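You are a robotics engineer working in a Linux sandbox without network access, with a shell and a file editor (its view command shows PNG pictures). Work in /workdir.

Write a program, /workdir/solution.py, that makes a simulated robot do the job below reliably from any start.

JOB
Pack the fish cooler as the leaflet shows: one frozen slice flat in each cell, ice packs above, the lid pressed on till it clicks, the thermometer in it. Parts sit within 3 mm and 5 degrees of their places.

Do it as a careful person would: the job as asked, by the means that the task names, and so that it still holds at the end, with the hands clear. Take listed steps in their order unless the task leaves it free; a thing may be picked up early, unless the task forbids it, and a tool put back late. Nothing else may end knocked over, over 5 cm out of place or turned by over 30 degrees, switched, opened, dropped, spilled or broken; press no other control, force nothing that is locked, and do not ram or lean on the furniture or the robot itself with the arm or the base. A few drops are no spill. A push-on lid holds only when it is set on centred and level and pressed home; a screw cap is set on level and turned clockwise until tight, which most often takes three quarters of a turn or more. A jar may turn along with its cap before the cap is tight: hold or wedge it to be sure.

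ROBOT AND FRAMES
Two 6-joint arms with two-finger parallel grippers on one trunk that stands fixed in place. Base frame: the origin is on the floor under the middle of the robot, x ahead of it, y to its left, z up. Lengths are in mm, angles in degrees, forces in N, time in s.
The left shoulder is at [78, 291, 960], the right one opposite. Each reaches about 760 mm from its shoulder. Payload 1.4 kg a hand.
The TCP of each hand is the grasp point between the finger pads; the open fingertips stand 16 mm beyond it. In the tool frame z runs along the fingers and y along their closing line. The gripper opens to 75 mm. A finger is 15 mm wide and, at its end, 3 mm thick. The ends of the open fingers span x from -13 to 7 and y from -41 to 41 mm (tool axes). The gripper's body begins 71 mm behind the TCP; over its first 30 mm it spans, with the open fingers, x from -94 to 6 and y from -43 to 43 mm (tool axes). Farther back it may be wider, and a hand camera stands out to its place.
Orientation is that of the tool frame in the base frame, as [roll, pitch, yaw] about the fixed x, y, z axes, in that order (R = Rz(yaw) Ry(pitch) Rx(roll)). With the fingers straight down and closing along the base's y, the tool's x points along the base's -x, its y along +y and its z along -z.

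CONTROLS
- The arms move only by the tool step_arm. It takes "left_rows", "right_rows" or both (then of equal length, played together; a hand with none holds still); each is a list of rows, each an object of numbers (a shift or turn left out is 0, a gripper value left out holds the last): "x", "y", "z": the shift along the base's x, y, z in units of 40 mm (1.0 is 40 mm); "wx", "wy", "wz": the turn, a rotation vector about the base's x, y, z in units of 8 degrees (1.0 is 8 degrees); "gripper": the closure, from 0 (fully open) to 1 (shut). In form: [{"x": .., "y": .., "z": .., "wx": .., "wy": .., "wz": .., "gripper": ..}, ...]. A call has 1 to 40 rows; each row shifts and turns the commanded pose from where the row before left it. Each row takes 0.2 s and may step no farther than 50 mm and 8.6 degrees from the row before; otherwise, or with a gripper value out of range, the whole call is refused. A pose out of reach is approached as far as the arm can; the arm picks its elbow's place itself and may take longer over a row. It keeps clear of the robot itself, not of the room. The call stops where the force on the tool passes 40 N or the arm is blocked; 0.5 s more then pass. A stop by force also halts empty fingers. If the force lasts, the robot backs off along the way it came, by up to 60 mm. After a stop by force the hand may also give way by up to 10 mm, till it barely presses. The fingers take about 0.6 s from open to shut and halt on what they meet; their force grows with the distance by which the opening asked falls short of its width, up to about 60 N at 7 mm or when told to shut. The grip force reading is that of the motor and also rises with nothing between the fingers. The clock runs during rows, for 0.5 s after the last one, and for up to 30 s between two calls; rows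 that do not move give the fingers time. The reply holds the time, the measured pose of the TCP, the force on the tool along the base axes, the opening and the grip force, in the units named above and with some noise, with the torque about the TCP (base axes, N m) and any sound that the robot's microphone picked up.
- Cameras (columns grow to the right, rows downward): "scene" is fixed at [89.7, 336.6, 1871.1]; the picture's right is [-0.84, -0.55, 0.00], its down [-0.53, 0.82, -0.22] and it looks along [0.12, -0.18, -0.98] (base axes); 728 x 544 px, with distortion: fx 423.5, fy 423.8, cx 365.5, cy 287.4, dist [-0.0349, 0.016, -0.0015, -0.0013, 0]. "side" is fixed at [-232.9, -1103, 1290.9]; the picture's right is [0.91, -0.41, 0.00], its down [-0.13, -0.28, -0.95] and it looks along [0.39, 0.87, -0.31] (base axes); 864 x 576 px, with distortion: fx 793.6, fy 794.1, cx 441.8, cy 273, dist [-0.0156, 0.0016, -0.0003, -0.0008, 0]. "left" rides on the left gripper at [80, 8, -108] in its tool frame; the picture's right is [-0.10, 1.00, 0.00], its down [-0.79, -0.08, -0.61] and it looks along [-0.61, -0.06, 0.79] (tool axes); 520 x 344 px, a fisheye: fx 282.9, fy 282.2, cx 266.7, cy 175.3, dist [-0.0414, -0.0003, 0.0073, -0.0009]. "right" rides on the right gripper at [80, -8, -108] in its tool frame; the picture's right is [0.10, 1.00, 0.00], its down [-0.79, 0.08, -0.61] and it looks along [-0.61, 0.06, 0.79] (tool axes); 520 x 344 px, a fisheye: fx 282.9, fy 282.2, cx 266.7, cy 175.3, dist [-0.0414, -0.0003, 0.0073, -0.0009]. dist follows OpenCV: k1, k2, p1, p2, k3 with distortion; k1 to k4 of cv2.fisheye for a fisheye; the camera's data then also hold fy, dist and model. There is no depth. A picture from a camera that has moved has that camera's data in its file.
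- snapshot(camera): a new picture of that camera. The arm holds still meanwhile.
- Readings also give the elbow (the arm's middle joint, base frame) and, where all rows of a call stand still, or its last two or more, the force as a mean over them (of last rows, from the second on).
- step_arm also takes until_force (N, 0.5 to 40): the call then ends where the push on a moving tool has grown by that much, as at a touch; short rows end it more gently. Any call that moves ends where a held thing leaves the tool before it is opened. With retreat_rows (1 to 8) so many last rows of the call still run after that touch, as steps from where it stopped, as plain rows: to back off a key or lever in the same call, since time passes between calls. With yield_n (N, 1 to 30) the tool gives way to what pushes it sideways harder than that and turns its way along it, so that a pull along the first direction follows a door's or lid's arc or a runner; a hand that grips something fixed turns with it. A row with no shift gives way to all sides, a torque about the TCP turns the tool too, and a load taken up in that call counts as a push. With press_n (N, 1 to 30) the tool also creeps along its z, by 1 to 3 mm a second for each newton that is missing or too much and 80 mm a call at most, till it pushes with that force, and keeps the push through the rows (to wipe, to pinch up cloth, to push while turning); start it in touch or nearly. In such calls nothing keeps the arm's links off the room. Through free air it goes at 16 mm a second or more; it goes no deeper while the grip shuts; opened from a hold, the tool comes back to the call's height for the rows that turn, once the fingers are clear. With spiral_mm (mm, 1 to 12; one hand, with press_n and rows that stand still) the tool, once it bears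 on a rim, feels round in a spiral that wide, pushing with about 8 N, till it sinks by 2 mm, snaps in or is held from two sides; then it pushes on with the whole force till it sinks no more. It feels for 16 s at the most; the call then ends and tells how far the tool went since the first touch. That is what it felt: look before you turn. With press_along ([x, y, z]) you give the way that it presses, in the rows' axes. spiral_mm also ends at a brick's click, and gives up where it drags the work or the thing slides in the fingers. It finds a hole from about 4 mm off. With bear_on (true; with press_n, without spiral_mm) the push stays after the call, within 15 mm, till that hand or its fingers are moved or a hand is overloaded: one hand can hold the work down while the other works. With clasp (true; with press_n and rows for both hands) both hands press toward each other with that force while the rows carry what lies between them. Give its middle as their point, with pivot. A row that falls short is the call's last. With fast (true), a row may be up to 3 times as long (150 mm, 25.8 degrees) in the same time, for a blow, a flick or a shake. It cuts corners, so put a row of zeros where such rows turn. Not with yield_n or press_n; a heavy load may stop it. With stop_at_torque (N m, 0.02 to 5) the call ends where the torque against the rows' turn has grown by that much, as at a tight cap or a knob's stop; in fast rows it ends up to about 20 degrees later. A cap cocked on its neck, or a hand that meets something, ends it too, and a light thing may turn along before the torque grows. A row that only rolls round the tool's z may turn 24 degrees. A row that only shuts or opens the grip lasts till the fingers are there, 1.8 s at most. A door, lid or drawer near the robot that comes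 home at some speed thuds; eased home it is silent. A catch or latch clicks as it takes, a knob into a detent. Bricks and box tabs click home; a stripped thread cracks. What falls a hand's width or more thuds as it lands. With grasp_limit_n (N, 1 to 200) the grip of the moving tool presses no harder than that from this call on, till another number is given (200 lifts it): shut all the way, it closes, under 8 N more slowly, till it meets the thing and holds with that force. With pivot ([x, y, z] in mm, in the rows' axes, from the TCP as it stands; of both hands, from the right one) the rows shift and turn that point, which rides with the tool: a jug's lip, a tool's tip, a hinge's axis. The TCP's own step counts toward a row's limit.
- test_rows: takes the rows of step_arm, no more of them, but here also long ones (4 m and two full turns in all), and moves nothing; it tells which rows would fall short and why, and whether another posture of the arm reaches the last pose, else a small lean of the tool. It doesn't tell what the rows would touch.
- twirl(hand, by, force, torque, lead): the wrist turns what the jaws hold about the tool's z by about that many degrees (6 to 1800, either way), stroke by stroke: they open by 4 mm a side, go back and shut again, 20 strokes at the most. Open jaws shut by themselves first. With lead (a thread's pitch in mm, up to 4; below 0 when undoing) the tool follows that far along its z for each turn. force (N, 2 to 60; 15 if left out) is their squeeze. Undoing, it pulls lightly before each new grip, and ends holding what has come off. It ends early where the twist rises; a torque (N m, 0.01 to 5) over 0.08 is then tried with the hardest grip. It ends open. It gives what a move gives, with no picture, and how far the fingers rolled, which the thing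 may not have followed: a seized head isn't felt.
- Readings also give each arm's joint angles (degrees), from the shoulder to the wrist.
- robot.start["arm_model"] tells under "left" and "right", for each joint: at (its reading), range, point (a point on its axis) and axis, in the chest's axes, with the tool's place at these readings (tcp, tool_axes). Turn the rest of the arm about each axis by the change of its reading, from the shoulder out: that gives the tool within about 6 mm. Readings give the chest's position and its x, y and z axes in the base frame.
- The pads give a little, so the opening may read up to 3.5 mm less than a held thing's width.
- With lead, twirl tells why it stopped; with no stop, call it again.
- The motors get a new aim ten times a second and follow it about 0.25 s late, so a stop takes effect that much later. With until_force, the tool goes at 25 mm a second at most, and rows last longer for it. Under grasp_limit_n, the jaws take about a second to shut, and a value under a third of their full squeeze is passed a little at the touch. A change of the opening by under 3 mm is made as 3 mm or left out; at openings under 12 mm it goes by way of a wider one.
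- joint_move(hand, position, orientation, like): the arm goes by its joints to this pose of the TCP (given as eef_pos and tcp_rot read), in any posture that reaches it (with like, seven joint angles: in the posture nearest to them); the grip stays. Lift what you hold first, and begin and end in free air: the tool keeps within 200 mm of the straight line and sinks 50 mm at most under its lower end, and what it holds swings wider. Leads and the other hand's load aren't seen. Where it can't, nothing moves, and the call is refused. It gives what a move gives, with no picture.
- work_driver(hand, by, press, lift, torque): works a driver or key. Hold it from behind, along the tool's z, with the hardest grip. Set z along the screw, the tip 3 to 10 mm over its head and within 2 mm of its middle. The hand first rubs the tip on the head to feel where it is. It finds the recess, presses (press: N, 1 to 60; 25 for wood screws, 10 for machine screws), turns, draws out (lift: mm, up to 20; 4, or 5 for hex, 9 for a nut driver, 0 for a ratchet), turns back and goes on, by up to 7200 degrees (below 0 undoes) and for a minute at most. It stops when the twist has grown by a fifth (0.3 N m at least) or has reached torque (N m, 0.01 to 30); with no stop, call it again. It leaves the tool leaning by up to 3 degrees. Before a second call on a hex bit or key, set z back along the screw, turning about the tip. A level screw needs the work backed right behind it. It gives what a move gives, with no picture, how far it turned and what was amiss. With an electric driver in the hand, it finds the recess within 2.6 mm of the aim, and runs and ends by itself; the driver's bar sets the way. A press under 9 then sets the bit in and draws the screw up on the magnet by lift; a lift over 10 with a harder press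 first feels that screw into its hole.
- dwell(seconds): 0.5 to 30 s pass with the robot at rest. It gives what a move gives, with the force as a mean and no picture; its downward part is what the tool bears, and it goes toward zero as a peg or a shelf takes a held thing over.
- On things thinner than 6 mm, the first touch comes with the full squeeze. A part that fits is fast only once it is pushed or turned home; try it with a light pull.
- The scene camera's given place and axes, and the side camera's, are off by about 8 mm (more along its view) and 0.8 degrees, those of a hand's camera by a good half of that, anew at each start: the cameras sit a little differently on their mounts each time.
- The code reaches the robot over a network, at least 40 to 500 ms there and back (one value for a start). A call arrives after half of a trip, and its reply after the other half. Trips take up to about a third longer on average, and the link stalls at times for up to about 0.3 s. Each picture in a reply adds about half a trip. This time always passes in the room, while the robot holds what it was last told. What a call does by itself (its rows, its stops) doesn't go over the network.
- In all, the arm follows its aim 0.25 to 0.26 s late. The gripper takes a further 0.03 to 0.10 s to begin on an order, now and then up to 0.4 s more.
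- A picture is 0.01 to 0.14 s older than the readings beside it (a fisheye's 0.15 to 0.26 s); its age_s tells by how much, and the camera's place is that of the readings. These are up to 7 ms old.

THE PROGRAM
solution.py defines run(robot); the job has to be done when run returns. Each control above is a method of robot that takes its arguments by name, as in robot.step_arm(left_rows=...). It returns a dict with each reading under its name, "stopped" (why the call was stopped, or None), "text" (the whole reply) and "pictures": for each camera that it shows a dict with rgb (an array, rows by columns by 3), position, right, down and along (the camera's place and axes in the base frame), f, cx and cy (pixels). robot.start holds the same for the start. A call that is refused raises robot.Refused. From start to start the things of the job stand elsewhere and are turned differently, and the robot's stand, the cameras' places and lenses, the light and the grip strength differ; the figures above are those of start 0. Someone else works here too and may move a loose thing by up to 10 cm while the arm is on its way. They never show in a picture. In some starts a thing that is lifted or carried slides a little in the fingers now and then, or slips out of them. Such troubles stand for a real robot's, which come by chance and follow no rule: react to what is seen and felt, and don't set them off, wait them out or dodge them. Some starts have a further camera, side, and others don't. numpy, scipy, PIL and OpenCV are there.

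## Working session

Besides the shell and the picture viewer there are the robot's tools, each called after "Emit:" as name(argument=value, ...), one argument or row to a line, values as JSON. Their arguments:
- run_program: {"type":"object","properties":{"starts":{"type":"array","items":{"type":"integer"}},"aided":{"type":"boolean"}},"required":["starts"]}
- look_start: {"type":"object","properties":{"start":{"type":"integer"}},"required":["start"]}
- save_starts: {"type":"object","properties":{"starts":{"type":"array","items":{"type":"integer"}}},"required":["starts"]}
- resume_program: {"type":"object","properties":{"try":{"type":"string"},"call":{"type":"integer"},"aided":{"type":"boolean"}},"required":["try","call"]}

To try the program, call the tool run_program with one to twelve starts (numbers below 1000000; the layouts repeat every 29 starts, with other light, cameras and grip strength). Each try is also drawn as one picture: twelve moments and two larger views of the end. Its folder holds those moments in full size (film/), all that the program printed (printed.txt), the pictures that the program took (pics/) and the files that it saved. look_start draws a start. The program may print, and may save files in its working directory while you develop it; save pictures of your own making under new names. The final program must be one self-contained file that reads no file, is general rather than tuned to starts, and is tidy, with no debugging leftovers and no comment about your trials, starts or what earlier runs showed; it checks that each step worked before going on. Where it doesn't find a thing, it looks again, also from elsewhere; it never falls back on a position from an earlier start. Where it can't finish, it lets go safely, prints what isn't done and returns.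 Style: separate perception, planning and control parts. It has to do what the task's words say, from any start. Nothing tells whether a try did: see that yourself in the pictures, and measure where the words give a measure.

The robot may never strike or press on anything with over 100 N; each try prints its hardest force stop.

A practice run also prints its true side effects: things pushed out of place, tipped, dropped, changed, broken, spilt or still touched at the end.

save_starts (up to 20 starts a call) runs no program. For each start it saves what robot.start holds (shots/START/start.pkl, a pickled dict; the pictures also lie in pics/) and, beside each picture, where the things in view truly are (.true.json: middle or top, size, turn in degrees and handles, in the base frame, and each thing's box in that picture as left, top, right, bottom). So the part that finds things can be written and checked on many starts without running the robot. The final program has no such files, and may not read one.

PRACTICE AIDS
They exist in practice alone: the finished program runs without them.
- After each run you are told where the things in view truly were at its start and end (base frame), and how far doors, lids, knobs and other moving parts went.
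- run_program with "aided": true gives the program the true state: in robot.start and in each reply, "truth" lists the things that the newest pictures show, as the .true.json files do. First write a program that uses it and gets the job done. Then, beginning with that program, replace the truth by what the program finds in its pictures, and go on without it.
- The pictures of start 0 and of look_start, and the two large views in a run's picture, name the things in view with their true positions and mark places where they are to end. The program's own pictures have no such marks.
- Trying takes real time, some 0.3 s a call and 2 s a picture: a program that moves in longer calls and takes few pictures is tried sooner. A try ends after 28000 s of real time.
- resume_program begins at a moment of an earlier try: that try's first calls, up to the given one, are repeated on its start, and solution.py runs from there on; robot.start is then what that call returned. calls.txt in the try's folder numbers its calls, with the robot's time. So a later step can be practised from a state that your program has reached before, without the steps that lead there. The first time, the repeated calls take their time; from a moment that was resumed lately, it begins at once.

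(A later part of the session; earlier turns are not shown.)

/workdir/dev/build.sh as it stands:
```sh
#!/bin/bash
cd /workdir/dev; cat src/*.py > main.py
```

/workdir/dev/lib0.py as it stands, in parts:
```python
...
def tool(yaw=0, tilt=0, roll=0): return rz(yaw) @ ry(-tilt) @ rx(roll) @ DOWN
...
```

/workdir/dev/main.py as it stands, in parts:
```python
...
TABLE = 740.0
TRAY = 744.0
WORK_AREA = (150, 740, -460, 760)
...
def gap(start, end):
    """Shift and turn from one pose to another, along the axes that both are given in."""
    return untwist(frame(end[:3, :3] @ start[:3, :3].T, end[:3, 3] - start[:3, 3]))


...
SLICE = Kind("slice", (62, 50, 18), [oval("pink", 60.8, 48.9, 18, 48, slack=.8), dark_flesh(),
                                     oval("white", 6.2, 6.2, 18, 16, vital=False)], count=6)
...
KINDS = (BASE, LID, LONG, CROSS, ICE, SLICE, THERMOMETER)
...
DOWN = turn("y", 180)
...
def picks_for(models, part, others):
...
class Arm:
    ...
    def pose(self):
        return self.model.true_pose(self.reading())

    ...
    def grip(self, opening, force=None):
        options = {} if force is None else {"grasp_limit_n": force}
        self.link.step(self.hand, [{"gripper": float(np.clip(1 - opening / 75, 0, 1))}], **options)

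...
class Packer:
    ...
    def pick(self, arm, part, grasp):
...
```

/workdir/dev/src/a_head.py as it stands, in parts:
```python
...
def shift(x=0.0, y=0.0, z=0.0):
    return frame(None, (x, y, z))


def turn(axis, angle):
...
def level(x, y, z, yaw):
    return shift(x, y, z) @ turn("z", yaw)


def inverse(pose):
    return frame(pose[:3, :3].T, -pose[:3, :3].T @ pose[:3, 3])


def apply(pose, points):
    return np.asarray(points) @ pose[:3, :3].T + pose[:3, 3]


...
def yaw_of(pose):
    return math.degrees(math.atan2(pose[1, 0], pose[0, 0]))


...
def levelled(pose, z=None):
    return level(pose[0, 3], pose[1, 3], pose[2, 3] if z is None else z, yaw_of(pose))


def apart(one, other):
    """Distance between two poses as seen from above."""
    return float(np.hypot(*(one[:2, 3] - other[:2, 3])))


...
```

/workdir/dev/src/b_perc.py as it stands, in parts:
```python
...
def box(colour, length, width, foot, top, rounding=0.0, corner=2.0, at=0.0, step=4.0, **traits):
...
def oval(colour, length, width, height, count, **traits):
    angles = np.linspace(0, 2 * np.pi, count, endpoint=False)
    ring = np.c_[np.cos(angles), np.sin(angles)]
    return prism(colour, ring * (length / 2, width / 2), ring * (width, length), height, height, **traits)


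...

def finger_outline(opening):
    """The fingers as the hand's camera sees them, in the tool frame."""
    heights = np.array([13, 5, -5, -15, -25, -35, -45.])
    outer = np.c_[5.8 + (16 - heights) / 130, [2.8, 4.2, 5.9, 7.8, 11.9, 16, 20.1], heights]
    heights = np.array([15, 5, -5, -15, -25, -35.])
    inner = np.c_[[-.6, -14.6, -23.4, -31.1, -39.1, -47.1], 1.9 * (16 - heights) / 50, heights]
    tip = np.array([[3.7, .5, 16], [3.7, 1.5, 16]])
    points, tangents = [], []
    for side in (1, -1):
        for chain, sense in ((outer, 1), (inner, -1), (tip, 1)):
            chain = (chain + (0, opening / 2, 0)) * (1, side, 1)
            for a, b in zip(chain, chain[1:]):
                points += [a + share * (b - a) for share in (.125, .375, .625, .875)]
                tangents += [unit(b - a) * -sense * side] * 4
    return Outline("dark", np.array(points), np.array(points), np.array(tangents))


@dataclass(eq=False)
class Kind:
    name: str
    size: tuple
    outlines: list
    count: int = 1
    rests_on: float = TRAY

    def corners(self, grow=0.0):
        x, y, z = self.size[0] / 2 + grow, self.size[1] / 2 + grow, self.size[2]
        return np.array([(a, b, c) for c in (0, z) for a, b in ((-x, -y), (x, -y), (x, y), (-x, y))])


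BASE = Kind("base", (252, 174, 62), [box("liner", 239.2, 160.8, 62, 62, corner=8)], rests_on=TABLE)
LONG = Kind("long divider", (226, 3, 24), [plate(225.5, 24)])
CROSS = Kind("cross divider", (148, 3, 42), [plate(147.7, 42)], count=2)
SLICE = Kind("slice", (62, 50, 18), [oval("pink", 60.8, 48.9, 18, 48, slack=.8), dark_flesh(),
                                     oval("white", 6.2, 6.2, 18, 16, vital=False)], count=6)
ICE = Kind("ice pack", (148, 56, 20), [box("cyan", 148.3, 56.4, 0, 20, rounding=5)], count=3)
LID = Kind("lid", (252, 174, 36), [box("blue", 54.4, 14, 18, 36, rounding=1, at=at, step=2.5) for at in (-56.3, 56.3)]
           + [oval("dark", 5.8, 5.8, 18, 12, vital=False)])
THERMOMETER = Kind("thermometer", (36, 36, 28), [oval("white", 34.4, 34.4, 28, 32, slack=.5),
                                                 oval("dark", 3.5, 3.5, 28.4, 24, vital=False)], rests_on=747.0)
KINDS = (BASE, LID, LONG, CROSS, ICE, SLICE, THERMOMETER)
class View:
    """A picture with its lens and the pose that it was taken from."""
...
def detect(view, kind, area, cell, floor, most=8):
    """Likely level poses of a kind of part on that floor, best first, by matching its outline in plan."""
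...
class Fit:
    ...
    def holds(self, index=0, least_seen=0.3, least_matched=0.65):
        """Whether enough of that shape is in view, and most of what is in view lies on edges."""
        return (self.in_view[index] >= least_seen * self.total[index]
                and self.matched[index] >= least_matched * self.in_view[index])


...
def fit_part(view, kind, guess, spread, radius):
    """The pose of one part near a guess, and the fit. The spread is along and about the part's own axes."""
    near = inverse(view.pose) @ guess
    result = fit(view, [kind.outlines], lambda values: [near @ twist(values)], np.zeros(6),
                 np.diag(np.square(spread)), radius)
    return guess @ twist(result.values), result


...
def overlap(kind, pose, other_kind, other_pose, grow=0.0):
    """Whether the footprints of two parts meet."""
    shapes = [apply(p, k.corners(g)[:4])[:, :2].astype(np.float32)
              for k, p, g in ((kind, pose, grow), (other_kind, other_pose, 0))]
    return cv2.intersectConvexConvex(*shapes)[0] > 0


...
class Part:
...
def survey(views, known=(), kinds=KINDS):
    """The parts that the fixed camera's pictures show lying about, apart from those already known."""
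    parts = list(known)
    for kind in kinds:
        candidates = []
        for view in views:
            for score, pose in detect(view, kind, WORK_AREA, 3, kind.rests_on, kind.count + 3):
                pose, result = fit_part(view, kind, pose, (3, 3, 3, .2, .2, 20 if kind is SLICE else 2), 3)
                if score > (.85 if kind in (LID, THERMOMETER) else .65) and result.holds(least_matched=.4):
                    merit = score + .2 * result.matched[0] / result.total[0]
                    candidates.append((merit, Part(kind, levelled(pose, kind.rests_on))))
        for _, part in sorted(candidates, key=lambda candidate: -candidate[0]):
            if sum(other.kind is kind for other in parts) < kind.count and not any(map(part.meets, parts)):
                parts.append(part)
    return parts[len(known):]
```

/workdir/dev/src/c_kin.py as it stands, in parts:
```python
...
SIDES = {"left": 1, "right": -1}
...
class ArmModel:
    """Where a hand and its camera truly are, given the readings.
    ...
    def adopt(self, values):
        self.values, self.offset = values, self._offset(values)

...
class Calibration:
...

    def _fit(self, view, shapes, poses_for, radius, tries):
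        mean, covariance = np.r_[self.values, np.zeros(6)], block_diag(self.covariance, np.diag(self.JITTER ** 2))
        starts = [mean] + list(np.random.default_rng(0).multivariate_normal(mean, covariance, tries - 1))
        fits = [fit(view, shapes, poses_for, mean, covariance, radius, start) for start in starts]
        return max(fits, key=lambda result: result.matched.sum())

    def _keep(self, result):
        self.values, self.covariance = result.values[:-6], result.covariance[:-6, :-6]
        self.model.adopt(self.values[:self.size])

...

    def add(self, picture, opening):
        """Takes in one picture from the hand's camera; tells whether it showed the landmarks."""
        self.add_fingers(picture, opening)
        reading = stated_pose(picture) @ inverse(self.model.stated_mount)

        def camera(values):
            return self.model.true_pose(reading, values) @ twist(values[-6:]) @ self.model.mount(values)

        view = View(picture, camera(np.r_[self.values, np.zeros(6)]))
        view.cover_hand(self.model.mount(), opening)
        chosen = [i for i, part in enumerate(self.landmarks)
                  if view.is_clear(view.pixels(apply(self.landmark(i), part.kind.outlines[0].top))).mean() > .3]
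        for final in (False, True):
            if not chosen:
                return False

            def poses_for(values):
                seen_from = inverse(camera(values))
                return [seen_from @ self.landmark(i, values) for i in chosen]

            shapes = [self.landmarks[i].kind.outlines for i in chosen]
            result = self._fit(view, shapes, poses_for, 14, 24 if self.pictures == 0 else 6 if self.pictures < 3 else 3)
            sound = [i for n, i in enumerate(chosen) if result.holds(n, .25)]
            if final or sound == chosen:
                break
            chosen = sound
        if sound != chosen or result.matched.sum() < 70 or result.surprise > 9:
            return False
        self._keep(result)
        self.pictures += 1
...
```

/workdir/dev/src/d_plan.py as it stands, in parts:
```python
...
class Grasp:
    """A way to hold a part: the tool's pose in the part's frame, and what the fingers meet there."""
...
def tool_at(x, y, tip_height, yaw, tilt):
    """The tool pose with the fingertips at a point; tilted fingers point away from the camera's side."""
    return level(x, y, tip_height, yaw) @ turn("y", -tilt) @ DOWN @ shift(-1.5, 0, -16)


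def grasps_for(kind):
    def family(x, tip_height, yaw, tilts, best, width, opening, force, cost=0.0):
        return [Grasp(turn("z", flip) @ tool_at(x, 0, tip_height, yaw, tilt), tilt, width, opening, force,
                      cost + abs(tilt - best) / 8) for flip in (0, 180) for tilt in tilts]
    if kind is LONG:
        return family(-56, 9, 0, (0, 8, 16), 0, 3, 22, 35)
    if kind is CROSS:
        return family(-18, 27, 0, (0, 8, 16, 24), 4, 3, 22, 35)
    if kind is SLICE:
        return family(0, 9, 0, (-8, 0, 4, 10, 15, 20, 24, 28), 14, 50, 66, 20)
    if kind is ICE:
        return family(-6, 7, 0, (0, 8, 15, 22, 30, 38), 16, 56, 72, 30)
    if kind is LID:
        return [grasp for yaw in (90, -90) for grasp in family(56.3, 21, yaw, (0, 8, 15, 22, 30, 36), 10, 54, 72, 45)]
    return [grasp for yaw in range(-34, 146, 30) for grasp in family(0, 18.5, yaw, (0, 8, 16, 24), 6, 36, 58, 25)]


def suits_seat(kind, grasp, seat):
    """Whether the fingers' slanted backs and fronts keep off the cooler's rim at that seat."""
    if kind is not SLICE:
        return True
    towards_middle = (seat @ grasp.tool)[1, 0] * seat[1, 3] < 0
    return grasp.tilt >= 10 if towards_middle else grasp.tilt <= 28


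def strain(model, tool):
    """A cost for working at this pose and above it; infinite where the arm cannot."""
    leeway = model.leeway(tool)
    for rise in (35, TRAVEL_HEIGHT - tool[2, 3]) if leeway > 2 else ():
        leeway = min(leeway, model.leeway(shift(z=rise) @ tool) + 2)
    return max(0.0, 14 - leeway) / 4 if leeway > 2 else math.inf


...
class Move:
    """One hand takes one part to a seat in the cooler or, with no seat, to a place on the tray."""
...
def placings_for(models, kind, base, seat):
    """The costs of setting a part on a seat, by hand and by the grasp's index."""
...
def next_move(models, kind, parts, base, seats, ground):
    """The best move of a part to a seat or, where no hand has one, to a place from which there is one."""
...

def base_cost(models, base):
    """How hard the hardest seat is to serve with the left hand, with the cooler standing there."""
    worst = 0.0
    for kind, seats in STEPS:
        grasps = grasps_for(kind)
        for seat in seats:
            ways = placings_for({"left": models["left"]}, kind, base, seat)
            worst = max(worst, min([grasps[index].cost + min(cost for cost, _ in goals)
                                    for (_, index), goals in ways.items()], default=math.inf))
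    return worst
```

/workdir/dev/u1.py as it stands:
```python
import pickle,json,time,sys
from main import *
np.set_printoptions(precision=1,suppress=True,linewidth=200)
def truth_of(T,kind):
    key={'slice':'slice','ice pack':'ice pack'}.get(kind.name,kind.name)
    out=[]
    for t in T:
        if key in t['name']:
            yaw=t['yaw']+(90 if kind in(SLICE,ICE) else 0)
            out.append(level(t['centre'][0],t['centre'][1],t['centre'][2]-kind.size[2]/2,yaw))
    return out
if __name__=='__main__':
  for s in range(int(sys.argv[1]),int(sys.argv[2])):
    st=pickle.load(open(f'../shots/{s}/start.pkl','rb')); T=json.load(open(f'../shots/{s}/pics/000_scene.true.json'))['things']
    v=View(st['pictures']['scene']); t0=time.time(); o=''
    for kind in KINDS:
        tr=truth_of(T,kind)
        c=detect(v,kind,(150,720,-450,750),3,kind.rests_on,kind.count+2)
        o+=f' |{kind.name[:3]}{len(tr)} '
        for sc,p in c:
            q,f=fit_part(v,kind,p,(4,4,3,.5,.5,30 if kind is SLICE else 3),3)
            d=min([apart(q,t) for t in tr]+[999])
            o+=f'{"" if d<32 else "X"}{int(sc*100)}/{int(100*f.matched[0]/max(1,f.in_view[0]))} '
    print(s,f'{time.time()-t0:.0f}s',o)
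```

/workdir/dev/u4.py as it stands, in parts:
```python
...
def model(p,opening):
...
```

```bash
cd /workdir/dev; cat > w2.py <<'E'
from u1 import *
for r in ('009_start0','009_start19'):
  for i in (0,1):
    d=pickle.load(open(f'../runs/{r}/raw/{i:03d}.pkl','rb')); v=View(d['pic']); T=d['truth']; o=''
    for kind in KINDS:
        tr=truth_of(T,kind); o+=f' |{kind.name[:3]}{len(tr)}'
        for sc,p in detect(v,kind,WORK_AREA,3,kind.rests_on,kind.count+2):
            q,f=fit_part(v,kind,p,(3,3,3,.2,.2,20 if kind is SLICE else 2),3)
            d=min([apart(q,t) for t in tr]+[999])
            o+=f' {"" if d<35 else "X"}{int(sc*100)}/{int(100*f.matched[0]/max(1,f.in_view[0]))}'
    print(r,o)
for s in (27,5,6):
    st=pickle.load(open(f'../shots/{s}/start.pkl','rb')); T=json.load(open(f'../shots/{s}/pics/000_scene.true.json'))['things']
    v=View(st['pictures']['scene'])
    print(s,[(p.kind.name[:3],min([gap(t,p.pose)[:2] for t in truth_of(T,p.kind)]+[np.array([99,99])],key=norm).round().tolist()) for p in survey([v])])
E
OMP_NUM_THREADS=1 python3 w2.py
```

```text
009_start0  |bas1 81/80 |lid1 92/89 X80/46 |lon1 80/100 X51/41 X50/44 |cro2 X82/79 81/100 81/100 X65/73 |ice3 90/100 89/100 X80/0 65/70 X52/53 |sli6 95/100 93/100 92/100 89/100 83/37 79/45 X56/14 X51/14 |the1 97/100 X69/75 X68/50
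009_start0  |bas1 97/100 |lid1 92/93 X82/82 X68/34 |lon1 |cro2 X51/53 |ice3 92/98 91/100 90/100 X51/55 X51/53 |sli6 93/100 93/100 92/100 92/100 92/100 92/100 X56/6 X54/12 |the1 96/100 X73/53 X69/62
009_start19  |bas1 98/100 X67/20 X53/64 |lid1 93/98 X81/36 X72/43 |lon1 85/98 |cro2 X84/53 79/98 76/98 X65/41 |ice3 96/100 96/96 96/90 X81/0 X72/0 |sli6 96/100 96/100 96/100 96/100 96/100 95/100 |the1 96/100 X73/62 X72/59
009_start19  |bas1 98/100 X65/16 X53/65 |lid1 93/97 X81/35 X72/43 |lon1 83/99 |cro2 X84/53 78/98 75/96 X66/41 |ice3 97/94 96/98 96/90 X80/0 X71/0 |sli6 97/100 97/100 96/100 96/100 96/100 95/100 |the1 97/100 X72/59 X72/56
27 [('bas', [-25.0, 26.0]), ('lid', [-28.0, 28.0]), ('lon', [-28.0, 22.0]), ('cro', [14.0, 10.0]), ('cro', [14.0, -71.0]), ('ice', [-21.0, 27.0]), ('ice', [-21.0, 26.0]), ('ice', [-26.0, 26.0]), ('sli', [-23.0, 24.0]), ('sli', [-23.0, 25.0]), ('sli', [-22.0, 24.0]), ('sli', [-24.0, 25.0]), ('sli', [-22.0, 24.0]), ('sli', [-23.0, 24.0]), ('the', [-27.0, 27.0])]
5 [('bas', [-12.0, 22.0]), ('lid', [-10.0, 21.0]), ('lon', [-10.0, 20.0]), ('cro', [-9.0, 19.0]), ('cro', [-10.0, 18.0]), ('ice', [-16.0, 23.0]), ('ice', [-13.0, 23.0]), ('ice', [-13.0, 25.0]), ('sli', [-12.0, 24.0]), ('sli', [-11.0, 25.0]), ('sli', [-14.0, 25.0]), ('sli', [-12.0, 25.0]), ('sli', [-13.0, 25.0]), ('sli', [-13.0, 26.0]), ('the', [-10.0, 22.0])]
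6 [('bas', [10.0, 7.0]), ('lid', [10.0, 10.0]), ('cro', [8.0, 9.0]), ('cro', [8.0, 7.0]), ('ice', [13.0, 5.0]), ('ice', [13.0, 5.0]), ('ice', [14.0, 5.0]), ('sli', [10.0, 6.0]), ('sli', [11.0, 7.0]), ('sli', [13.0, 6.0]), ('sli', [12.0, 6.0]), ('sli', [11.0, 6.0]), ('sli', [12.0, 6.0]), ('the', [8.0, 8.0])]
```

```bash
cd /workdir/dev; python3 - <<'E'
p='src/b_perc.py'; s=open(p).read()
old=s[s.index('LID = Kind("lid"'):s.index('THERMOMETER = Kind(')]
s=s.replace(old,'''LID = Kind("lid", (252, 174, 36), lid_outlines(18))
CLOSED = Kind("closed cooler", (252, 174, 92), lid_outlines(74), rests_on=TABLE)
''')
s=s.replace('''def finger_outline(opening):''','''def lid_outlines(height):
    """The two handles and the thermometer's hole, on a lid whose top face is at that height."""
    handles = [box("blue", 54.4, 14, height, height + 18, rounding=1, at=at, step=2.5) for at in (-56.3, 56.3)]
    return handles + [oval("dark", 5.8, 5.8, height, 12, vital=False)]


def finger_outline(opening):''')
s=s.replace('''                if score > (.85 if kind in (LID, THERMOMETER) else .65) and result.holds(least_matched=.4):
                    merit = score + .2 * result.matched[0] / result.total[0]''','''                if score > (.85 if kind in (LID, CLOSED, THERMOMETER) else .6) and result.holds(least_matched=.4):
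                    merit = score + .5 * result.matched[0] / result.total[0]''')
open(p,'w').write(s)

p='src/c_kin.py'; s=open(p).read()
s=s.replace('''    def _fit(self, view, shapes, poses_for, radius, tries):
        mean, covariance = np.r_[self.values, np.zeros(6)], block_diag(self.covariance, np.diag(self.JITTER ** 2))
        starts = [mean] + list(np.random.default_rng(0).multivariate_normal(mean, covariance, tries - 1))
''','''    def _fit(self, view, shapes, poses_for, radius, tries, shifts=()):
        mean, covariance = np.r_[self.values, np.zeros(6)], block_diag(self.covariance, np.diag(self.JITTER ** 2))
        starts = [mean] + list(np.random.default_rng(0).multivariate_normal(mean, covariance, tries - 1))
        starts += [mean + np.r_[np.zeros(15), by, np.zeros(len(mean) - 17)] for by in shifts]
''')
s=s.replace('''    def _keep(self, result):''','''    def _likely_shifts(self, view, target):
        """Shifts of the hand that would put one of the parts that the picture shows on the target."""
        x, y = target.pose[:2, 3]
        found = detect(view, target.kind, (x - 75, x + 75, y - 75, y + 75), 3, target.pose[2, 3], 3)
        return [(x, y) - pose[:2, 3] for _, pose in found]

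    def _keep(self, result):''')
s=s.replace('''    def add(self, picture, opening):
        """Takes in one picture from the hand's camera; tells whether it showed the landmarks."""''','''    def add(self, picture, opening, target):
        """Takes in a picture that the hand took of one of the landmarks; tells whether it could be used."""''')
s=s.replace('''        for final in (False, True):
            if not chosen:''','''        shifts = self._likely_shifts(view, target) if self.pictures == 0 else ()
        for final in (False, True):
            if not chosen:''')
s=s.replace('''            result = self._fit(view, shapes, poses_for, 14, 24 if self.pictures == 0 else 6 if self.pictures < 3 else 3)''',
'''            result = self._fit(view, shapes, poses_for, 14, (16, 6, 6, 3)[min(self.pictures, 3)], shifts)''')
open(p,'w').write(s)

p='src/d_plan.py'; s=open(p).read()
old=s[:s.index('@dataclass(eq=False)\nclass Grasp')]
s=s.replace(old,'''@dataclass(eq=False)
class Step:
    """A step of the leaflet: where parts of one kind belong in the base's frame, and how they are set there."""
    kind: Kind
    seats: list
    stations: tuple     # heights over the seat at which the hand looks and corrects its aim
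    drop: float         # height over the seat at which the part is let go; below zero it is borne down
    push: float         # how far past the seat the soft arm is sent to press the part home
    spread: float       # how far the fingers open to let go


FLOOR, LEDGE, RIM = 12.0, 36.0, 62.0
BAYS = (-76.7, 0.0, 76.7)
STEPS = (Step(LONG, [shift(z=FLOOR)], (56, 32), -1.5, 25, 11),
         Step(CROSS, [level(x, 0, FLOOR, 90) for x in (-38.5, 38.5)], (55,), -1.5, 25, 11),
         Step(SLICE, [level(x, y, FLOOR, 90) for x in BAYS for y in (-37.6, 37.6)], (55, 7), 2.5, 0, 4.5),
         Step(ICE, [level(x, 0, LEDGE, 90) for x in BAYS], (32, 6), 0, 0, 5),
         Step(LID, [shift(z=56)], (14,), -1.5, 16, 15),
         Step(THERMOMETER, [level(0, 0, 58, 34)], (24,), -1.5, 30, 7))
TRAVEL_HEIGHT = 885.0


''')
old=s[s.index('def grasps_for(kind):'):s.index('def suits_seat')]
s=s.replace(old,'''def grasps_for(kind):
    def family(tips, yaws, tilts, best, width, opening, force):
        return [Grasp(turn("z", flip) @ tool_at(*tips, yaw, tilt), tilt, width, opening, force, abs(tilt - best) / 8)
                for flip in (0, 180) for yaw in yaws for tilt in tilts]
    if kind is BASE:
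        return (family((0, 81, 47), (0, 180), (0, 15), 0, 12, 34, 45)
                + family((120, 0, 47), (90, -90), (0, 15), 0, 12, 34, 45))
    if kind is LONG:
        return family((-56, 0, 9), (0,), (0, 8, 16), 0, 3, 22, 35)
    if kind is CROSS:
        return family((-18, 0, 27), (0,), (0, 8, 16, 24), 4, 3, 22, 35)
    if kind is SLICE:
        return family((0, 0, 11), (0,), (-8, 0, 4, 10, 15, 20, 24, 28), 12, 50, 66, 20)
    if kind is ICE:
        return family((-6, 0, 7.5), (0,), (0, 8, 15, 22, 30, 38), 16, 56, 72, 30)
    if kind is LID:
        return family((56.3, 0, 21.5), (90, -90), (0, 8, 15, 22, 30, 36), 10, 54, 72, 45)
    return family((0, 0, 19), range(-34, 146, 30), (0, 8, 16, 24), 6, 36, 52, 25)


''')
old=s[s.index('def base_cost'):]
s=s.replace(old,'''def base_cost(model, base):
    """How hard the hardest seat is for that arm to serve, with the cooler standing there."""
    worst = 0.0
    for step in STEPS:
        grasps = grasps_for(step.kind)
        for seat in step.seats:
            ways = placings_for({model.hand: model}, step.kind, base, seat)
            worst = max(worst, min([grasps[index].cost + min(cost for cost, _ in goals)
                                    for (_, index), goals in ways.items()], default=math.inf))
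    return worst


def cooler_move(model, base, others):
    """The shortest slide of the cooler to where the arm serves its seats with ease; None if it stands well."""
    best, least = None, base_cost(model, base.pose) - 1
    for distance in range(20, 141, 20):
        goal = shift(-distance if base.pose[0, 3] > 420 else distance) @ base.pose
        if least <= 2 or any(overlap(BASE, goal, other.kind, other.pose, -3) for other in others):
            break
        grips = [(grasp.cost + strain(model, base.pose @ grasp.tool) + strain(model, goal @ grasp.tool)
                  + abs((goal @ grasp.tool)[1, 3] - goal[1, 3]) / 20, grasp) for grasp in grasps_for(BASE)]
        cost, grasp = min(grips, key=lambda grip: grip[0])
        if cost < math.inf and base_cost(model, goal) - 1 < least - .3:
            best, least = Move(cost, model.hand, base, grasp, goal), base_cost(model, goal) - 1
    return best


''')
open(p,'w').write(s)
E
./build.sh; cat > u7.py <<'E'
from u1 import *
from multiprocessing import Pool
models={h:ArmModel(h,np.eye(4)) for h in SIDES}
for m in models.values(): m.adopt(m.values*0)
def layout(s):
    T=json.load(open(f'../shots/{s}/pics/000_scene.true.json'))['things']
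    for c in ('side','left','right'):
        try: U=json.load(open(f'../shots/{s}/pics/000_{c}.true.json'))['things']
        except OSError: continue
        for t in U:
            if not any(u['name']==t['name'] and u['centre']==t['centre'] for u in T): T.append(t)
    return [Part(k,p@turn('z',34*(k is THERMOMETER))) for k in KINDS for p in truth_of(T,k)]
def one(s):
    parts=layout(s); B=parts.pop(0); t0=time.time()
    ground=cv2.convexHull(np.vstack([apply(p.pose,p.kind.corners()[:4])[:,:2] for p in parts if p.kind in(SLICE,ICE)]).astype(np.float32))[:,0]
    m=cooler_move(models['left'],B,parts); base=B.pose if m is None else m.goal; o=''
    for st in STEPS:
        seats=list(st.seats); o+=' |'; kind=st.kind
        while seats and any(p.kind is kind for p in parts):
            m=next_move(models,kind,parts,base,seats,ground)
            if m is None: o+=' FAIL'; break
            o+=f' {m.hand[0]}{m.grasp.tilt}'+('>' if m.seat is None else '')+('!' if m.cost>5 else '')
            if m.seat is None: m.part.pose=m.goal
            else: parts.remove(m.part); seats=[x for x in seats if x is not m.seat]
    return f'{s} {time.time()-t0:.0f}s {B.pose[:2,3]} {base[0,3]-B.pose[0,3]:.0f} {o}'
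if __name__=='__main__':
    print('\n'.join(Pool(2).map(one,range(29),1)))
E
OMP_NUM_THREADS=1 python3 u7.py
```

```text
0 4s [415. 180.] 0  | l0 | l0 l0 | l10 l20 l10 r20 l0 r0> l15 | l15 l38 r30 | l8 | l8
1 1s [406. 290.] 0  | l0 | l0 l0 | l10 l10 l10 l10 l0 l0 | l15 l15 l30 | l8 | l8
2 4s [488. 119.] 0  | l0 | l8 l8 | l24 l4 r20 r28 r4> l15 r10> l15 | l38 r30 r38 | l8 | l8
3 7s [525. 175.] 0  | l0 | l8 l8 | l10 l20 l28 r10> l15 r10> l20 r10> l20 | r30> l15 r22> l15 r15> l15 | l15 | l8
4 6s [441. 169.] 0  | l0 | l0 l0 | l10 l24 l0 r20 r0> l10 r0> l15 | l22 r30 r15> l15 | l8 | l8
5 6s [595. 130.] -80  | l0 | l8 l8 | l24 r28 r10> l20 r10> l20 r10> l20 r10> l24 | r38 r30> l30 r22> l30 | l22 | l8
6 5s [580. 126.] -60  | l8 | l8 l16 | l20 r28 r10> l20 r10> l20 r10> l20 r10> l28 | r38 r30> l30 r22> l30 | l22 | l16
7 3s [466. 123.] 0  | l0 | l0 l8 | l10 l20 l24 r15 r28 r10> l20 | r22 r38 r15> l15 | l8 | l8
8 5s [476. 219.] 0  | l0 | l0 l8 | l10 l10 l10 l15 l20 r10> l10 | l22 l38 r15> l15 | l8 | l8
9 6s [435. 272.] 0  | l0 | l0 l0 | l10 l10 l20 l0 l0 r0> l10 | l15 l22 r15> l15 | l8 | l8
10 3s [415. 180.] 0  | l0 | l0 l0 | l10 l15 l10 l0 r20 r0> l15 | l15 l38 r30 | l8 | l8
11 5s [470. 226.] 0  | l0 | l0 l0 | l10 l10 l10 l15 l-8! r10> l10 | l22 l38 r15> l15 | l8 | l8
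12 10s [456. 222.] 0  | l0 | l0 l0 | l10 l10 l10 l20 r10> l15 r10> l15 | l30 r15> l15 r15> l15 | l8 | l8
13 2s [476.  66.] 0  | l0 | l8 l8 | l20 l28 r20 r24 r10 r10> l15 | r15 r30 r15> l30 | l8 | l8
14 3s [458. 107.] 0  | l0 | l0 l8 | l10 l15 r24 r28 r15 r10> l10 | r15 r38 r15> l15 | l8 | l8
15 5s [407. 136.] 0  | l0 | l0 l0 | l10 l10 r10 r20 r0> l10 r0> l10 | l30 r15 r30 | l8 | l8
16 4s [455. 325.] 0  | l0 | l0 l0 | l10 l10 l10 l10 l10 l28 | l15 l30 r15> l15 | l15 | l8
17 4s [533. 287.] 0  | l0 | l8 l8 | l10 l10 l10 l15 l20 r10> l20 | l30 l38 r22> l15 | l22 | l8
18 10s [565. 230.] -20  | l0 | l8 l8 | l10 l15 l15 r10> l20 r10> l20 r10> l24 | r38> l15 r30> l15 FAIL | l30 | l16
19 3s [419. 277.] 0  | l0 | l0 l0 | l10 l10 l20 l0 l0 l4 | l15 l22 r15> l15 | l8 | l8
20 6s [442. 167.] 0  | l0 | l0 l0 | l10 l0 l28 r20 r0> l10 r0> l15 | l22 r30 r15> l15 | l8 | l8
21 6s [569. 308.] -20  | l8 | l8 l16 | l10 l10 l10 l20 l24 r10> l20 | l38 r38> l15 r30> l15 | l36 | l16
22 8s [518. 204.] 0  | l0 | l8 l8 | l10 l10 l15 l28 r10> l15 r10> l20 | l38 r22> l15 r15> l15 | l22 | l8
23 1s [408. 129.] 0  | l0 | l0 l0 | l15 l20 l10 r20 r28 r0 | l38 r15 r38 | l8 | l8
24 3s [523. 185.] -60  | l0 | l0 l0 | l10 l10 l15 l28 l28 r28 | l38 r38 r15> l15 | l15 | l8
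25 2s [435. 126.] 0  | l0 | l0 l0 | l10 l10 r10 r24 r28 r0> l15 | l30 r15 r38 | l8 | l8
26 4s [576.  71.] -80  | l8 | l8 l16 | r15 r24 r28 r10> l28 r10> l28 r10> l28 | r22 r30 r30>! l38 | l22 | l16
27 8s [504. 230.] 0  | l0 | l8 l8 | l10 l10 l10 l28 r10> l15 r10> l10 | l30 r22> l15 r15> l15 | l22 | l8
28 8s [372. 135.] 0  | l0 | l0 l0 | l10 l0 r4 r0> l10 r4> r15 FAIL | l22 r15 r22 | l8 | l8
```

```bash
cd /workdir/dev; cat > w3.py <<'E'
from u7 import *
for s,kind in ((18,ICE),(28,SLICE),(26,ICE),(3,ICE)):
    parts=layout(s); B=parts.pop(0)
    for p in parts:
        if p.kind is kind:
            pk=picks_for(models,p,parts)
            print(s,p.pose[:2,3],round(yaw_of(p.pose)),sorted([(h,g.tilt,round(float(c),1)) for c,h,g in pk]))
s=28; B=layout(s)[0]
for seat in STEPS[2].seats:
    w=placings_for(models,SLICE,B.pose,seat); G=grasps_for(SLICE)
    print((B.pose@seat)[:2,3],sorted({(h,G[i].tilt,round(float(min(c for c,_ in g)),1)) for (h,i),g in w.items()}))
E
python3 w3.py
```

```text
18 [617.  16.] 0 []
18 [617. -76.] 0 [('right', 38, 2.8)]
18 [ 617. -168.] 0 [('right', 30, 1.8), ('right', 38, 2.8)]
28 [ 194. -109.] 11 [('left', -8, 2.5), ('left', 0, 1.5), ('left', 10, 0.2), ('left', 15, 0.4), ('left', 20, 1.3), ('left', 24, 2.4), ('left', 28, 3.4), ('right', -8, 2.5), ('right', 0, 1.5)]
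28 [ 198. -201.] -3 [('right', -8, 2.5), ('right', 0, 1.5)]
28 [ 211. -276.] -77 []
28 [ 277. -105.] -6 [('left', 0, 3.2), ('right', -8, 2.5), ('right', 0, 1.5)]
28 [ 281. -197.] 8 [('right', -8, 2.5), ('right', 0, 1.5), ('right', 4, 1.0)]
28 [ 286. -289.] 179 [('right', -8, 2.5), ('right', 0, 1.5), ('right', 4, 1.0)]
26 [ 619. -137.] -2 [('right', 30, 1.8), ('right', 38, 2.8)]
26 [ 616. -229.] -2 [('right', 22, 2.4), ('right', 30, 1.8), ('right', 38, 2.8)]
26 [ 613. -321.] -2 [('right', 22, 0.8), ('right', 30, 1.8), ('right', 38, 2.8)]
3 [564. -47.] 3 [('right', 30, 1.8), ('right', 38, 2.8)]
3 [ 570. -139.] 3 [('right', 22, 0.8), ('right', 30, 1.8), ('right', 38, 2.8)]
3 [ 575. -230.] 3 [('right', 15, 0.1), ('right', 22, 0.8), ('right', 30, 1.8), ('right', 38, 2.8)]
[329.1 208.9] [('left', -8, 0.0), ('left', 0, 0.0), ('left', 4, 0.0), ('left', 10, 0.0), ('left', 15, 0.0), ('left', 20, 0.0), ('left', 24, 0.0), ('left', 28, 0.0)]
[404.2 214.1] [('left', 10, 0.0), ('left', 15, 0.0), ('left', 20, 0.0), ('left', 24, 0.0), ('left', 28, 0.0)]
[334.5 132.4] [('left', -8, 0.0), ('left', 0, 0.0), ('left', 4, 0.0), ('left', 10, 0.0), ('left', 15, 0.0), ('left', 20, 0.0), ('left', 24, 0.0), ('left', 28, 0.0), ('right', 15, 1.4), ('right', 20, 0.0), ('right', 24, 0.0), ('right', 28, 0.0)]
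[409.5 137.6] [('left', 10, 0.0), ('left', 15, 0.0), ('left', 20, 0.0), ('left', 24, 0.0), ('left', 28, 0.0)]
[339.8  55.9] [('left', -8, 0.0), ('left', 0, 0.0), ('left', 4, 0.0), ('left', 10, 0.0), ('left', 15, 0.0), ('left', 20, 0.0), ('left', 24, 0.0), ('left', 28, 0.0), ('right', 0, 1.5), ('right', 4, 0.0), ('right', 10, 0.0), ('right', 15, 0.0), ('right', 20, 0.0), ('right', 24, 0.0), ('right', 28, 0.0)]
[414.9  61.1] [('left', 10, 0.0), ('left', 15, 0.0), ('left', 20, 0.0), ('left', 24, 0.0), ('left', 28, 0.0), ('right', 15, 0.0), ('right', 20, 0.0), ('right', 24, 0.0), ('right', 28, 0.0)]
```

```bash
cd /workdir/dev; cat > src/d_plan.py <<'E'
@dataclass(eq=False)
class Step:
    """A step of the leaflet: where parts of one kind belong in the base's frame, and how they are set there."""
    kind: Kind
    seats: list
    stations: tuple     # heights over the seat at which the hand looks and corrects its aim
    drop: float         # height over the seat at which the part is let go; below zero it is borne down
    push: float         # how far past the seat the soft arm is sent to press the part home
    spread: float       # how far the fingers open to let go


FLOOR, LEDGE, RIM = 12.0, 36.0, 62.0
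BAYS = (-76.7, 0.0, 76.7)
STEPS = (Step(LONG, [shift(z=FLOOR)], (56, 32), -1.5, 25, 11),
         Step(CROSS, [level(x, 0, FLOOR, 90) for x in (-38.5, 38.5)], (55,), -1.5, 25, 11),
         Step(SLICE, [level(x, y, FLOOR, 90) for x in BAYS for y in (-37.6, 37.6)], (55, 7), 2.5, 0, 4.5),
         Step(ICE, [level(x, 0, LEDGE, 90) for x in BAYS], (32, 6), 0, 0, 5),
         Step(LID, [shift(z=56)], (14,), -1.5, 16, 15),
         Step(THERMOMETER, [level(0, 0, 58, 34)], (24,), -1.5, 30, 7))
TRAVEL_HEIGHT = 885.0


@dataclass(eq=False)
class Grasp:
    """A way to hold a part: the tool's pose in the part's frame, and what the fingers meet there."""
    tool: np.ndarray
    tilt: float
    width: float
    opening: float
    force: float
    cost: float
    fits_cooler: bool


def tool_at(x, y, tip_height, yaw, tilt):
    """The tool pose with the fingertips at a point; tilted fingers point away from the camera's side."""
    return level(x, y, tip_height, yaw) @ turn("y", -tilt) @ DOWN @ shift(-1.5, 0, -16)


def grasp_family(tips, yaws, tilts, best_tilt, width, opening, force, cost=0.0, fits_cooler=True):
    return [Grasp(turn("z", flip) @ tool_at(*tips, yaw, tilt), tilt, width, opening, force,
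                  cost + abs(tilt - best_tilt) / 8, fits_cooler) for flip in (0, 180) for yaw in yaws for tilt in tilts]


GRASPS = {
    BASE: grasp_family((0, 81, 47), (0, 180), (0, 15), 0, 12, 34, 45)
    + grasp_family((120, 0, 47), (90, -90), (0, 15), 0, 12, 34, 45),
    LONG: grasp_family((-56, 0, 9), (0,), (0, 8, 16), 0, 3, 22, 35),
    CROSS: grasp_family((-18, 0, 27), (0,), (0, 8, 16, 24), 4, 3, 22, 35),
    SLICE: grasp_family((0, 0, 11), (0,), (-8, 0, 4, 10, 15, 20, 24, 28), 12, 50, 66, 20)
    + grasp_family((0, 0, 7), (0,), (36,), 12, 50, 66, 20, 2, False)
    + grasp_family((0, 0, 7), (90,), (-8, 0, 12, 24), 12, 62, 75, 20, 5, False),
    ICE: grasp_family((-3, 0, 7.5), (0,), (0, 8, 15, 22, 30, 38), 16, 56, 72, 30)
    + grasp_family((-30, 0, 5), (0,), (30, 38, 46), 16, 56, 72, 50, 3, False),
    LID: grasp_family((56.3, 0, 21.5), (90, -90), (0, 8, 15, 22, 30, 36), 10, 54, 72, 45),
    THERMOMETER: grasp_family((0, 0, 19), range(-34, 146, 30), (0, 8, 16, 24), 6, 36, 52, 25),
}


def suits_seat(kind, grasp, seat):
    """Whether the fingers' slanted backs and fronts keep off the cooler's rim at that seat."""
    backs_to_wall = kind is SLICE and (seat @ grasp.tool)[1, 0] * seat[1, 3] < 0
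    return grasp.fits_cooler and (grasp.tilt >= 10 or not backs_to_wall)


def strain(model, tool):
    """A cost for working at this pose and above it; infinite where the arm cannot."""
    leeway = model.leeway(tool)
    for rise in (35, TRAVEL_HEIGHT - tool[2, 3]) if leeway > 2 else ():
        leeway = min(leeway, model.leeway(shift(z=rise) @ tool) + 2)
    return max(0.0, 14 - leeway) / 4 if leeway > 2 else math.inf


def finger_room(part, grasp, others):
    """Whether the open fingers come down beside the part without meeting a neighbour."""
    tips = part.pose @ grasp.tool @ shift(z=16)
    sweep = Kind("fingers", (24, grasp.opening + 12, 0), [])
    return not any(overlap(sweep, levelled(tips), other.kind, other.pose) for other in others if other is not part)


@dataclass
class Move:
    """One hand takes one part to a goal: in the base's frame if it is a seat's, else on the table."""
    cost: float
    hand: str
    part: Part
    grasp: Grasp
    goal: np.ndarray
    seat: int = None


def picks_for(models, part, others):
    """Cost, hand and grasp of each way to take a part, the easiest first."""
    picks = [(grasp.cost + strain(model, part.pose @ grasp.tool), hand, grasp)
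             for grasp in GRASPS[part.kind] for hand, model in models.items()]
    return sorted(((cost + (0 if finger_room(part, grasp, others) else 6), hand, grasp)
                   for cost, hand, grasp in picks if cost < math.inf), key=lambda pick: pick[0])


def placings_for(models, kind, base, seats):
    """Cost, goal and seat of each way to set a part in the cooler, by hand and grasp."""
    placings = {}
    for index, seat in seats.items():
        for goal in (seat, seat @ turn("z", 180)):
            for grasp in GRASPS[kind]:
                for hand, model in models.items():
                    cost = strain(model, base @ goal @ grasp.tool) if suits_seat(kind, grasp, goal) else math.inf
                    if cost < math.inf:
                        placings.setdefault((hand, grasp), []).append((cost, goal, index))
    return placings


def direct_moves(models, part, others, placings):
    return [Move(cost + more, hand, part, grasp, goal, seat) for cost, hand, grasp in picks_for(models, part, others)
            for more, goal, seat in placings.get((hand, grasp), ())]


def free_places(part, others, ground):
    """Level poses for a part within the ground's outline, with room for the fingers on both sides."""
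    roomy = Kind("room", (part.kind.size[0] + 8, part.kind.size[1] + 40, 0), [])
    for x in np.arange(ground[:, 0].min() + 20, ground[:, 0].max(), 16):
        for y in np.arange(ground[:, 1].min() + 20, ground[:, 1].max(), 16):
            for yaw in range(0, 180, 20):
                pose = level(x, y, TRAY, yaw)
                inside = all(cv2.pointPolygonTest(ground, (float(a), float(b)), True) > -4
                             for a, b, _ in apply(pose, part.kind.corners()[:4]))
                if inside and not any(overlap(roomy, pose, other.kind, other.pose) for other in others
                                      if other is not part):
                    yield pose


def relay_move(models, part, others, placings, ground):
    """The best move of a part to a place on its tray from which a hand can take it to a seat."""
    best, least = None, math.inf
    picks = picks_for(models, part, others)
    for pose in free_places(part, others, ground) if picks else ():
        onward = min((move.cost for move in direct_moves(models, Part(part.kind, pose), [], placings)), default=math.inf)
        for cost, hand, grasp in picks:
            for goal in (pose, pose @ turn("z", 180)):
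                total = cost + onward + apart(goal, part.pose) / 200 + abs(yaw_of(inverse(part.pose) @ goal)) / 120
                if total < least:
                    total += strain(models[hand], goal @ grasp.tool)
                    if total < least:
                        best, least = Move(total, hand, part, grasp, goal), total
    return best


def next_move(models, choice, others, placings, ground):
    """The best move of one of some parts to a seat, hard seats first; failing that, a relay on the way there."""
    moves = [move for part in choice for move in direct_moves(models, part, others, placings)]
    if moves:
        served = {move.seat: {other.part for other in moves if other.seat == move.seat} for move in moves}
        return min(moves, key=lambda move: move.cost + 2 * len(served[move.seat]))
    for part in sorted(choice, key=lambda part: -part.pose[1, 3]):
        move = relay_move(models, part, others, placings, ground) if part.kind in (SLICE, ICE) else None
        if move is not None:
            return move
    return None


def base_cost(model, base):
    """How hard the hardest seat is for that arm to serve, with the cooler standing there."""
    worst = 0.0
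    for step in STEPS:
        for seat in step.seats:
            ways = placings_for({model.hand: model}, step.kind, base, {0: seat})
            worst = max(worst, min((grasp.cost + way[0] for (_, grasp), goals in ways.items() for way in goals),
                                   default=math.inf))
    return worst


def cooler_move(model, base, others):
    """The shortest slide of the cooler to where the arm serves its seats with ease; None if it stands well."""
    best, least = None, base_cost(model, base.pose)
    for distance in range(20, 141, 20):
        goal = shift(-distance if base.pose[0, 3] > 420 else distance) @ base.pose
        if least <= 2.6 or any(overlap(BASE, goal, other.kind, other.pose, -3) for other in others):
            break
        grips = [(grasp.cost + strain(model, base.pose @ grasp.tool) + strain(model, goal @ grasp.tool)
                  + abs((goal @ grasp.tool)[1, 3] - goal[1, 3]) / 20, grasp) for grasp in GRASPS[BASE]]
        cost, grasp = min(grips, key=lambda grip: grip[0])
        there = base_cost(model, goal)
        if cost < math.inf and there < least - .3:
            best, least = Move(cost, model.hand, base, grasp, goal), there
    return best


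E
./build.sh; python3 - <<'E'
s=open('u7.py').read()
s=s.replace("seats=list(st.seats)","seats=dict(enumerate(st.seats))").replace("m=next_move(models,kind,parts,base,seats,ground)","m=next_move(models,[p for p in parts if p.kind is kind],parts,placings_for(models,kind,base,seats),ground)").replace("seats=[x for x in seats if x is not m.seat]","del seats[m.seat]")
open('u7.py','w').write(s)
E
OMP_NUM_THREADS=1 python3 u7.py
```

```text
0 7s [415. 180.] 0  | l0 | l0 l0 | l10 l20 l10 r20 l0 r0> l10 | l15 l38 r30 | l8 | l8
1 1s [406. 290.] 0  | l0 | l0 l0 | l10 l10 l10 l10 l0 l0 | l15 l15 l38 | l8 | l8
2 10s [488. 119.] 0  | l0 | l8 l8 | l24 l4 r20 r28 r4> l15 r10> l15 | l38 r30 r38 | l8 | l8
3 24s [525. 175.] 0  | l0 | l8 l8 | l10 l20 l28 r10> l10 r10> l20 r10> l20 | r30> l15 r22> l15 r15> l15 | l15 | l8
4 15s [441. 169.] 0  | l0 | l0 l0 | l10 l0 l24 r20 r0> l10 r0> l10 | l22 r30 r15> l15 | l8 | l8
5 23s [595. 130.] -80  | l0 | l8 l8 | l24 r28 r10> l20 r10> l20 r10> l20 r10> l24 | r38 r30> l30 r30> l30 | l22 | l8
6 19s [580. 126.] -60  | l8 | l8 l16 | l20 r28 r10> l20 r10> l20 r10> l20 r10> l28 | r38 r30> l30 r30> l30 | l22 | l16
7 11s [466. 123.] 0  | l0 | l0 l8 | l10 l20 l24 r15 r28 r10> l20 | r22 r38 r15> l15 | l8 | l8
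8 15s [476. 219.] 0  | l0 | l0 l8 | l10 l10 l10 l15 l20 r10> l10 | l22 l38 r15> l15 | l8 | l8
9 13s [435. 272.] 0  | l0 | l0 l0 | l10 l10 l20 l0 l0 r0> l10 | l15 l22 r15> l15 | l8 | l8
10 6s [415. 180.] 0  | l0 | l0 l0 | l10 l15 l10 l0 r20 r0> l10 | l15 l38 r30 | l8 | l8
11 12s [470. 226.] 0  | l0 | l0 l0 | l10 l10 l10 l15 l-8! r10> l10 | l22 l38 r15> l15 | l8 | l8
12 22s [456. 222.] 0  | l0 | l0 l0 | l10 l10 l10 l20 r10> l10 r10> l10 | l30 r15> l15 r15> l15 | l8 | l8
13 10s [476.  66.] 0  | l0 | l8 l8 | l20 l28 r20 r24 r10 r10> l20 | r15 r30 r15> l30 | l8 | l8
14 11s [458. 107.] 0  | l0 | l0 l8 | l10 l15 r24 r28 r15 r10> l10 | r22 r38 r15> l15 | l8 | l8
15 10s [407. 136.] 0  | l0 | l0 l0 | l10 l10 r10 r20 r0> l10 r0> l10 | l30 r15 r30 | l8 | l8
16 8s [455. 325.] 0  | l0 | l0 l0 | l10 l10 l10 l10 l10 l28 | l15 l30 r15> l15 | l15 | l8
17 12s [533. 287.] 0  | l0 | l8 l8 | l10 l10 l10 l15 l20 r10> l20 | l30 l38 r22> l15 | l22 | l8
18 24s [565. 230.] -20  | l0 | l8 l8 | l10 l15 l15 r10> l20 r10> l20 r10> l24 | l38>! l15 r38> l15 r30> l15 | l30 | l16
19 6s [419. 277.] 0  | l0 | l0 l0 | l10 l10 l20 l0 l0 l4 | l15 l22 r15> l15 | l8 | l8
20 15s [442. 167.] 0  | l0 | l0 l0 | l10 l0 l28 r20 r0> l10 r0> l10 | l22 r30 r15> l15 | l8 | l8
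21 13s [569. 308.] -20  | l8 | l8 l16 | l10 l10 l10 l20 l24 r10> l20 | l38 r38>! l15 r30> l15 | l36 | l16
22 21s [518. 204.] 0  | l0 | l8 l8 | l10 l10 l15 l28 r10> l15 r10> l20 | l38 r22> l15 r15> l15 | l22 | l8
23 1s [408. 129.] 0  | l0 | l0 l0 | l15 l20 l10 r20 r28 r0 | l38 r15 r38 | l8 | l8
24 6s [523. 185.] -60  | l0 | l0 l0 | l10 l10 l15 l28 l28 r28 | l38 r38 r15> l15 | l15 | l8
25 6s [435. 126.] 0  | l0 | l0 l0 | l10 l10 r10 r24 r28 r0> l10 | l38 r15 r38 | l8 | l8
26 14s [576.  71.] -100  | l0 | l8 l8 | r10 r20 r24 r10> l28 r10> l28 r10> l28 | r22 r30 r30>! l38 | l22 | l8
27 19s [504. 230.] 0  | l0 | l8 l8 | l10 l10 l10 l28 r10> l10 r10> l15 | l30 r22> l15 r15> l15 | l22 | l8
28 9s [372. 135.] 0  | l0 | l0 l0 | l10 l0 r4 r0> l10 r-8>! r15 r4> l10 | l22 r15 r30 | l8 | l8
```

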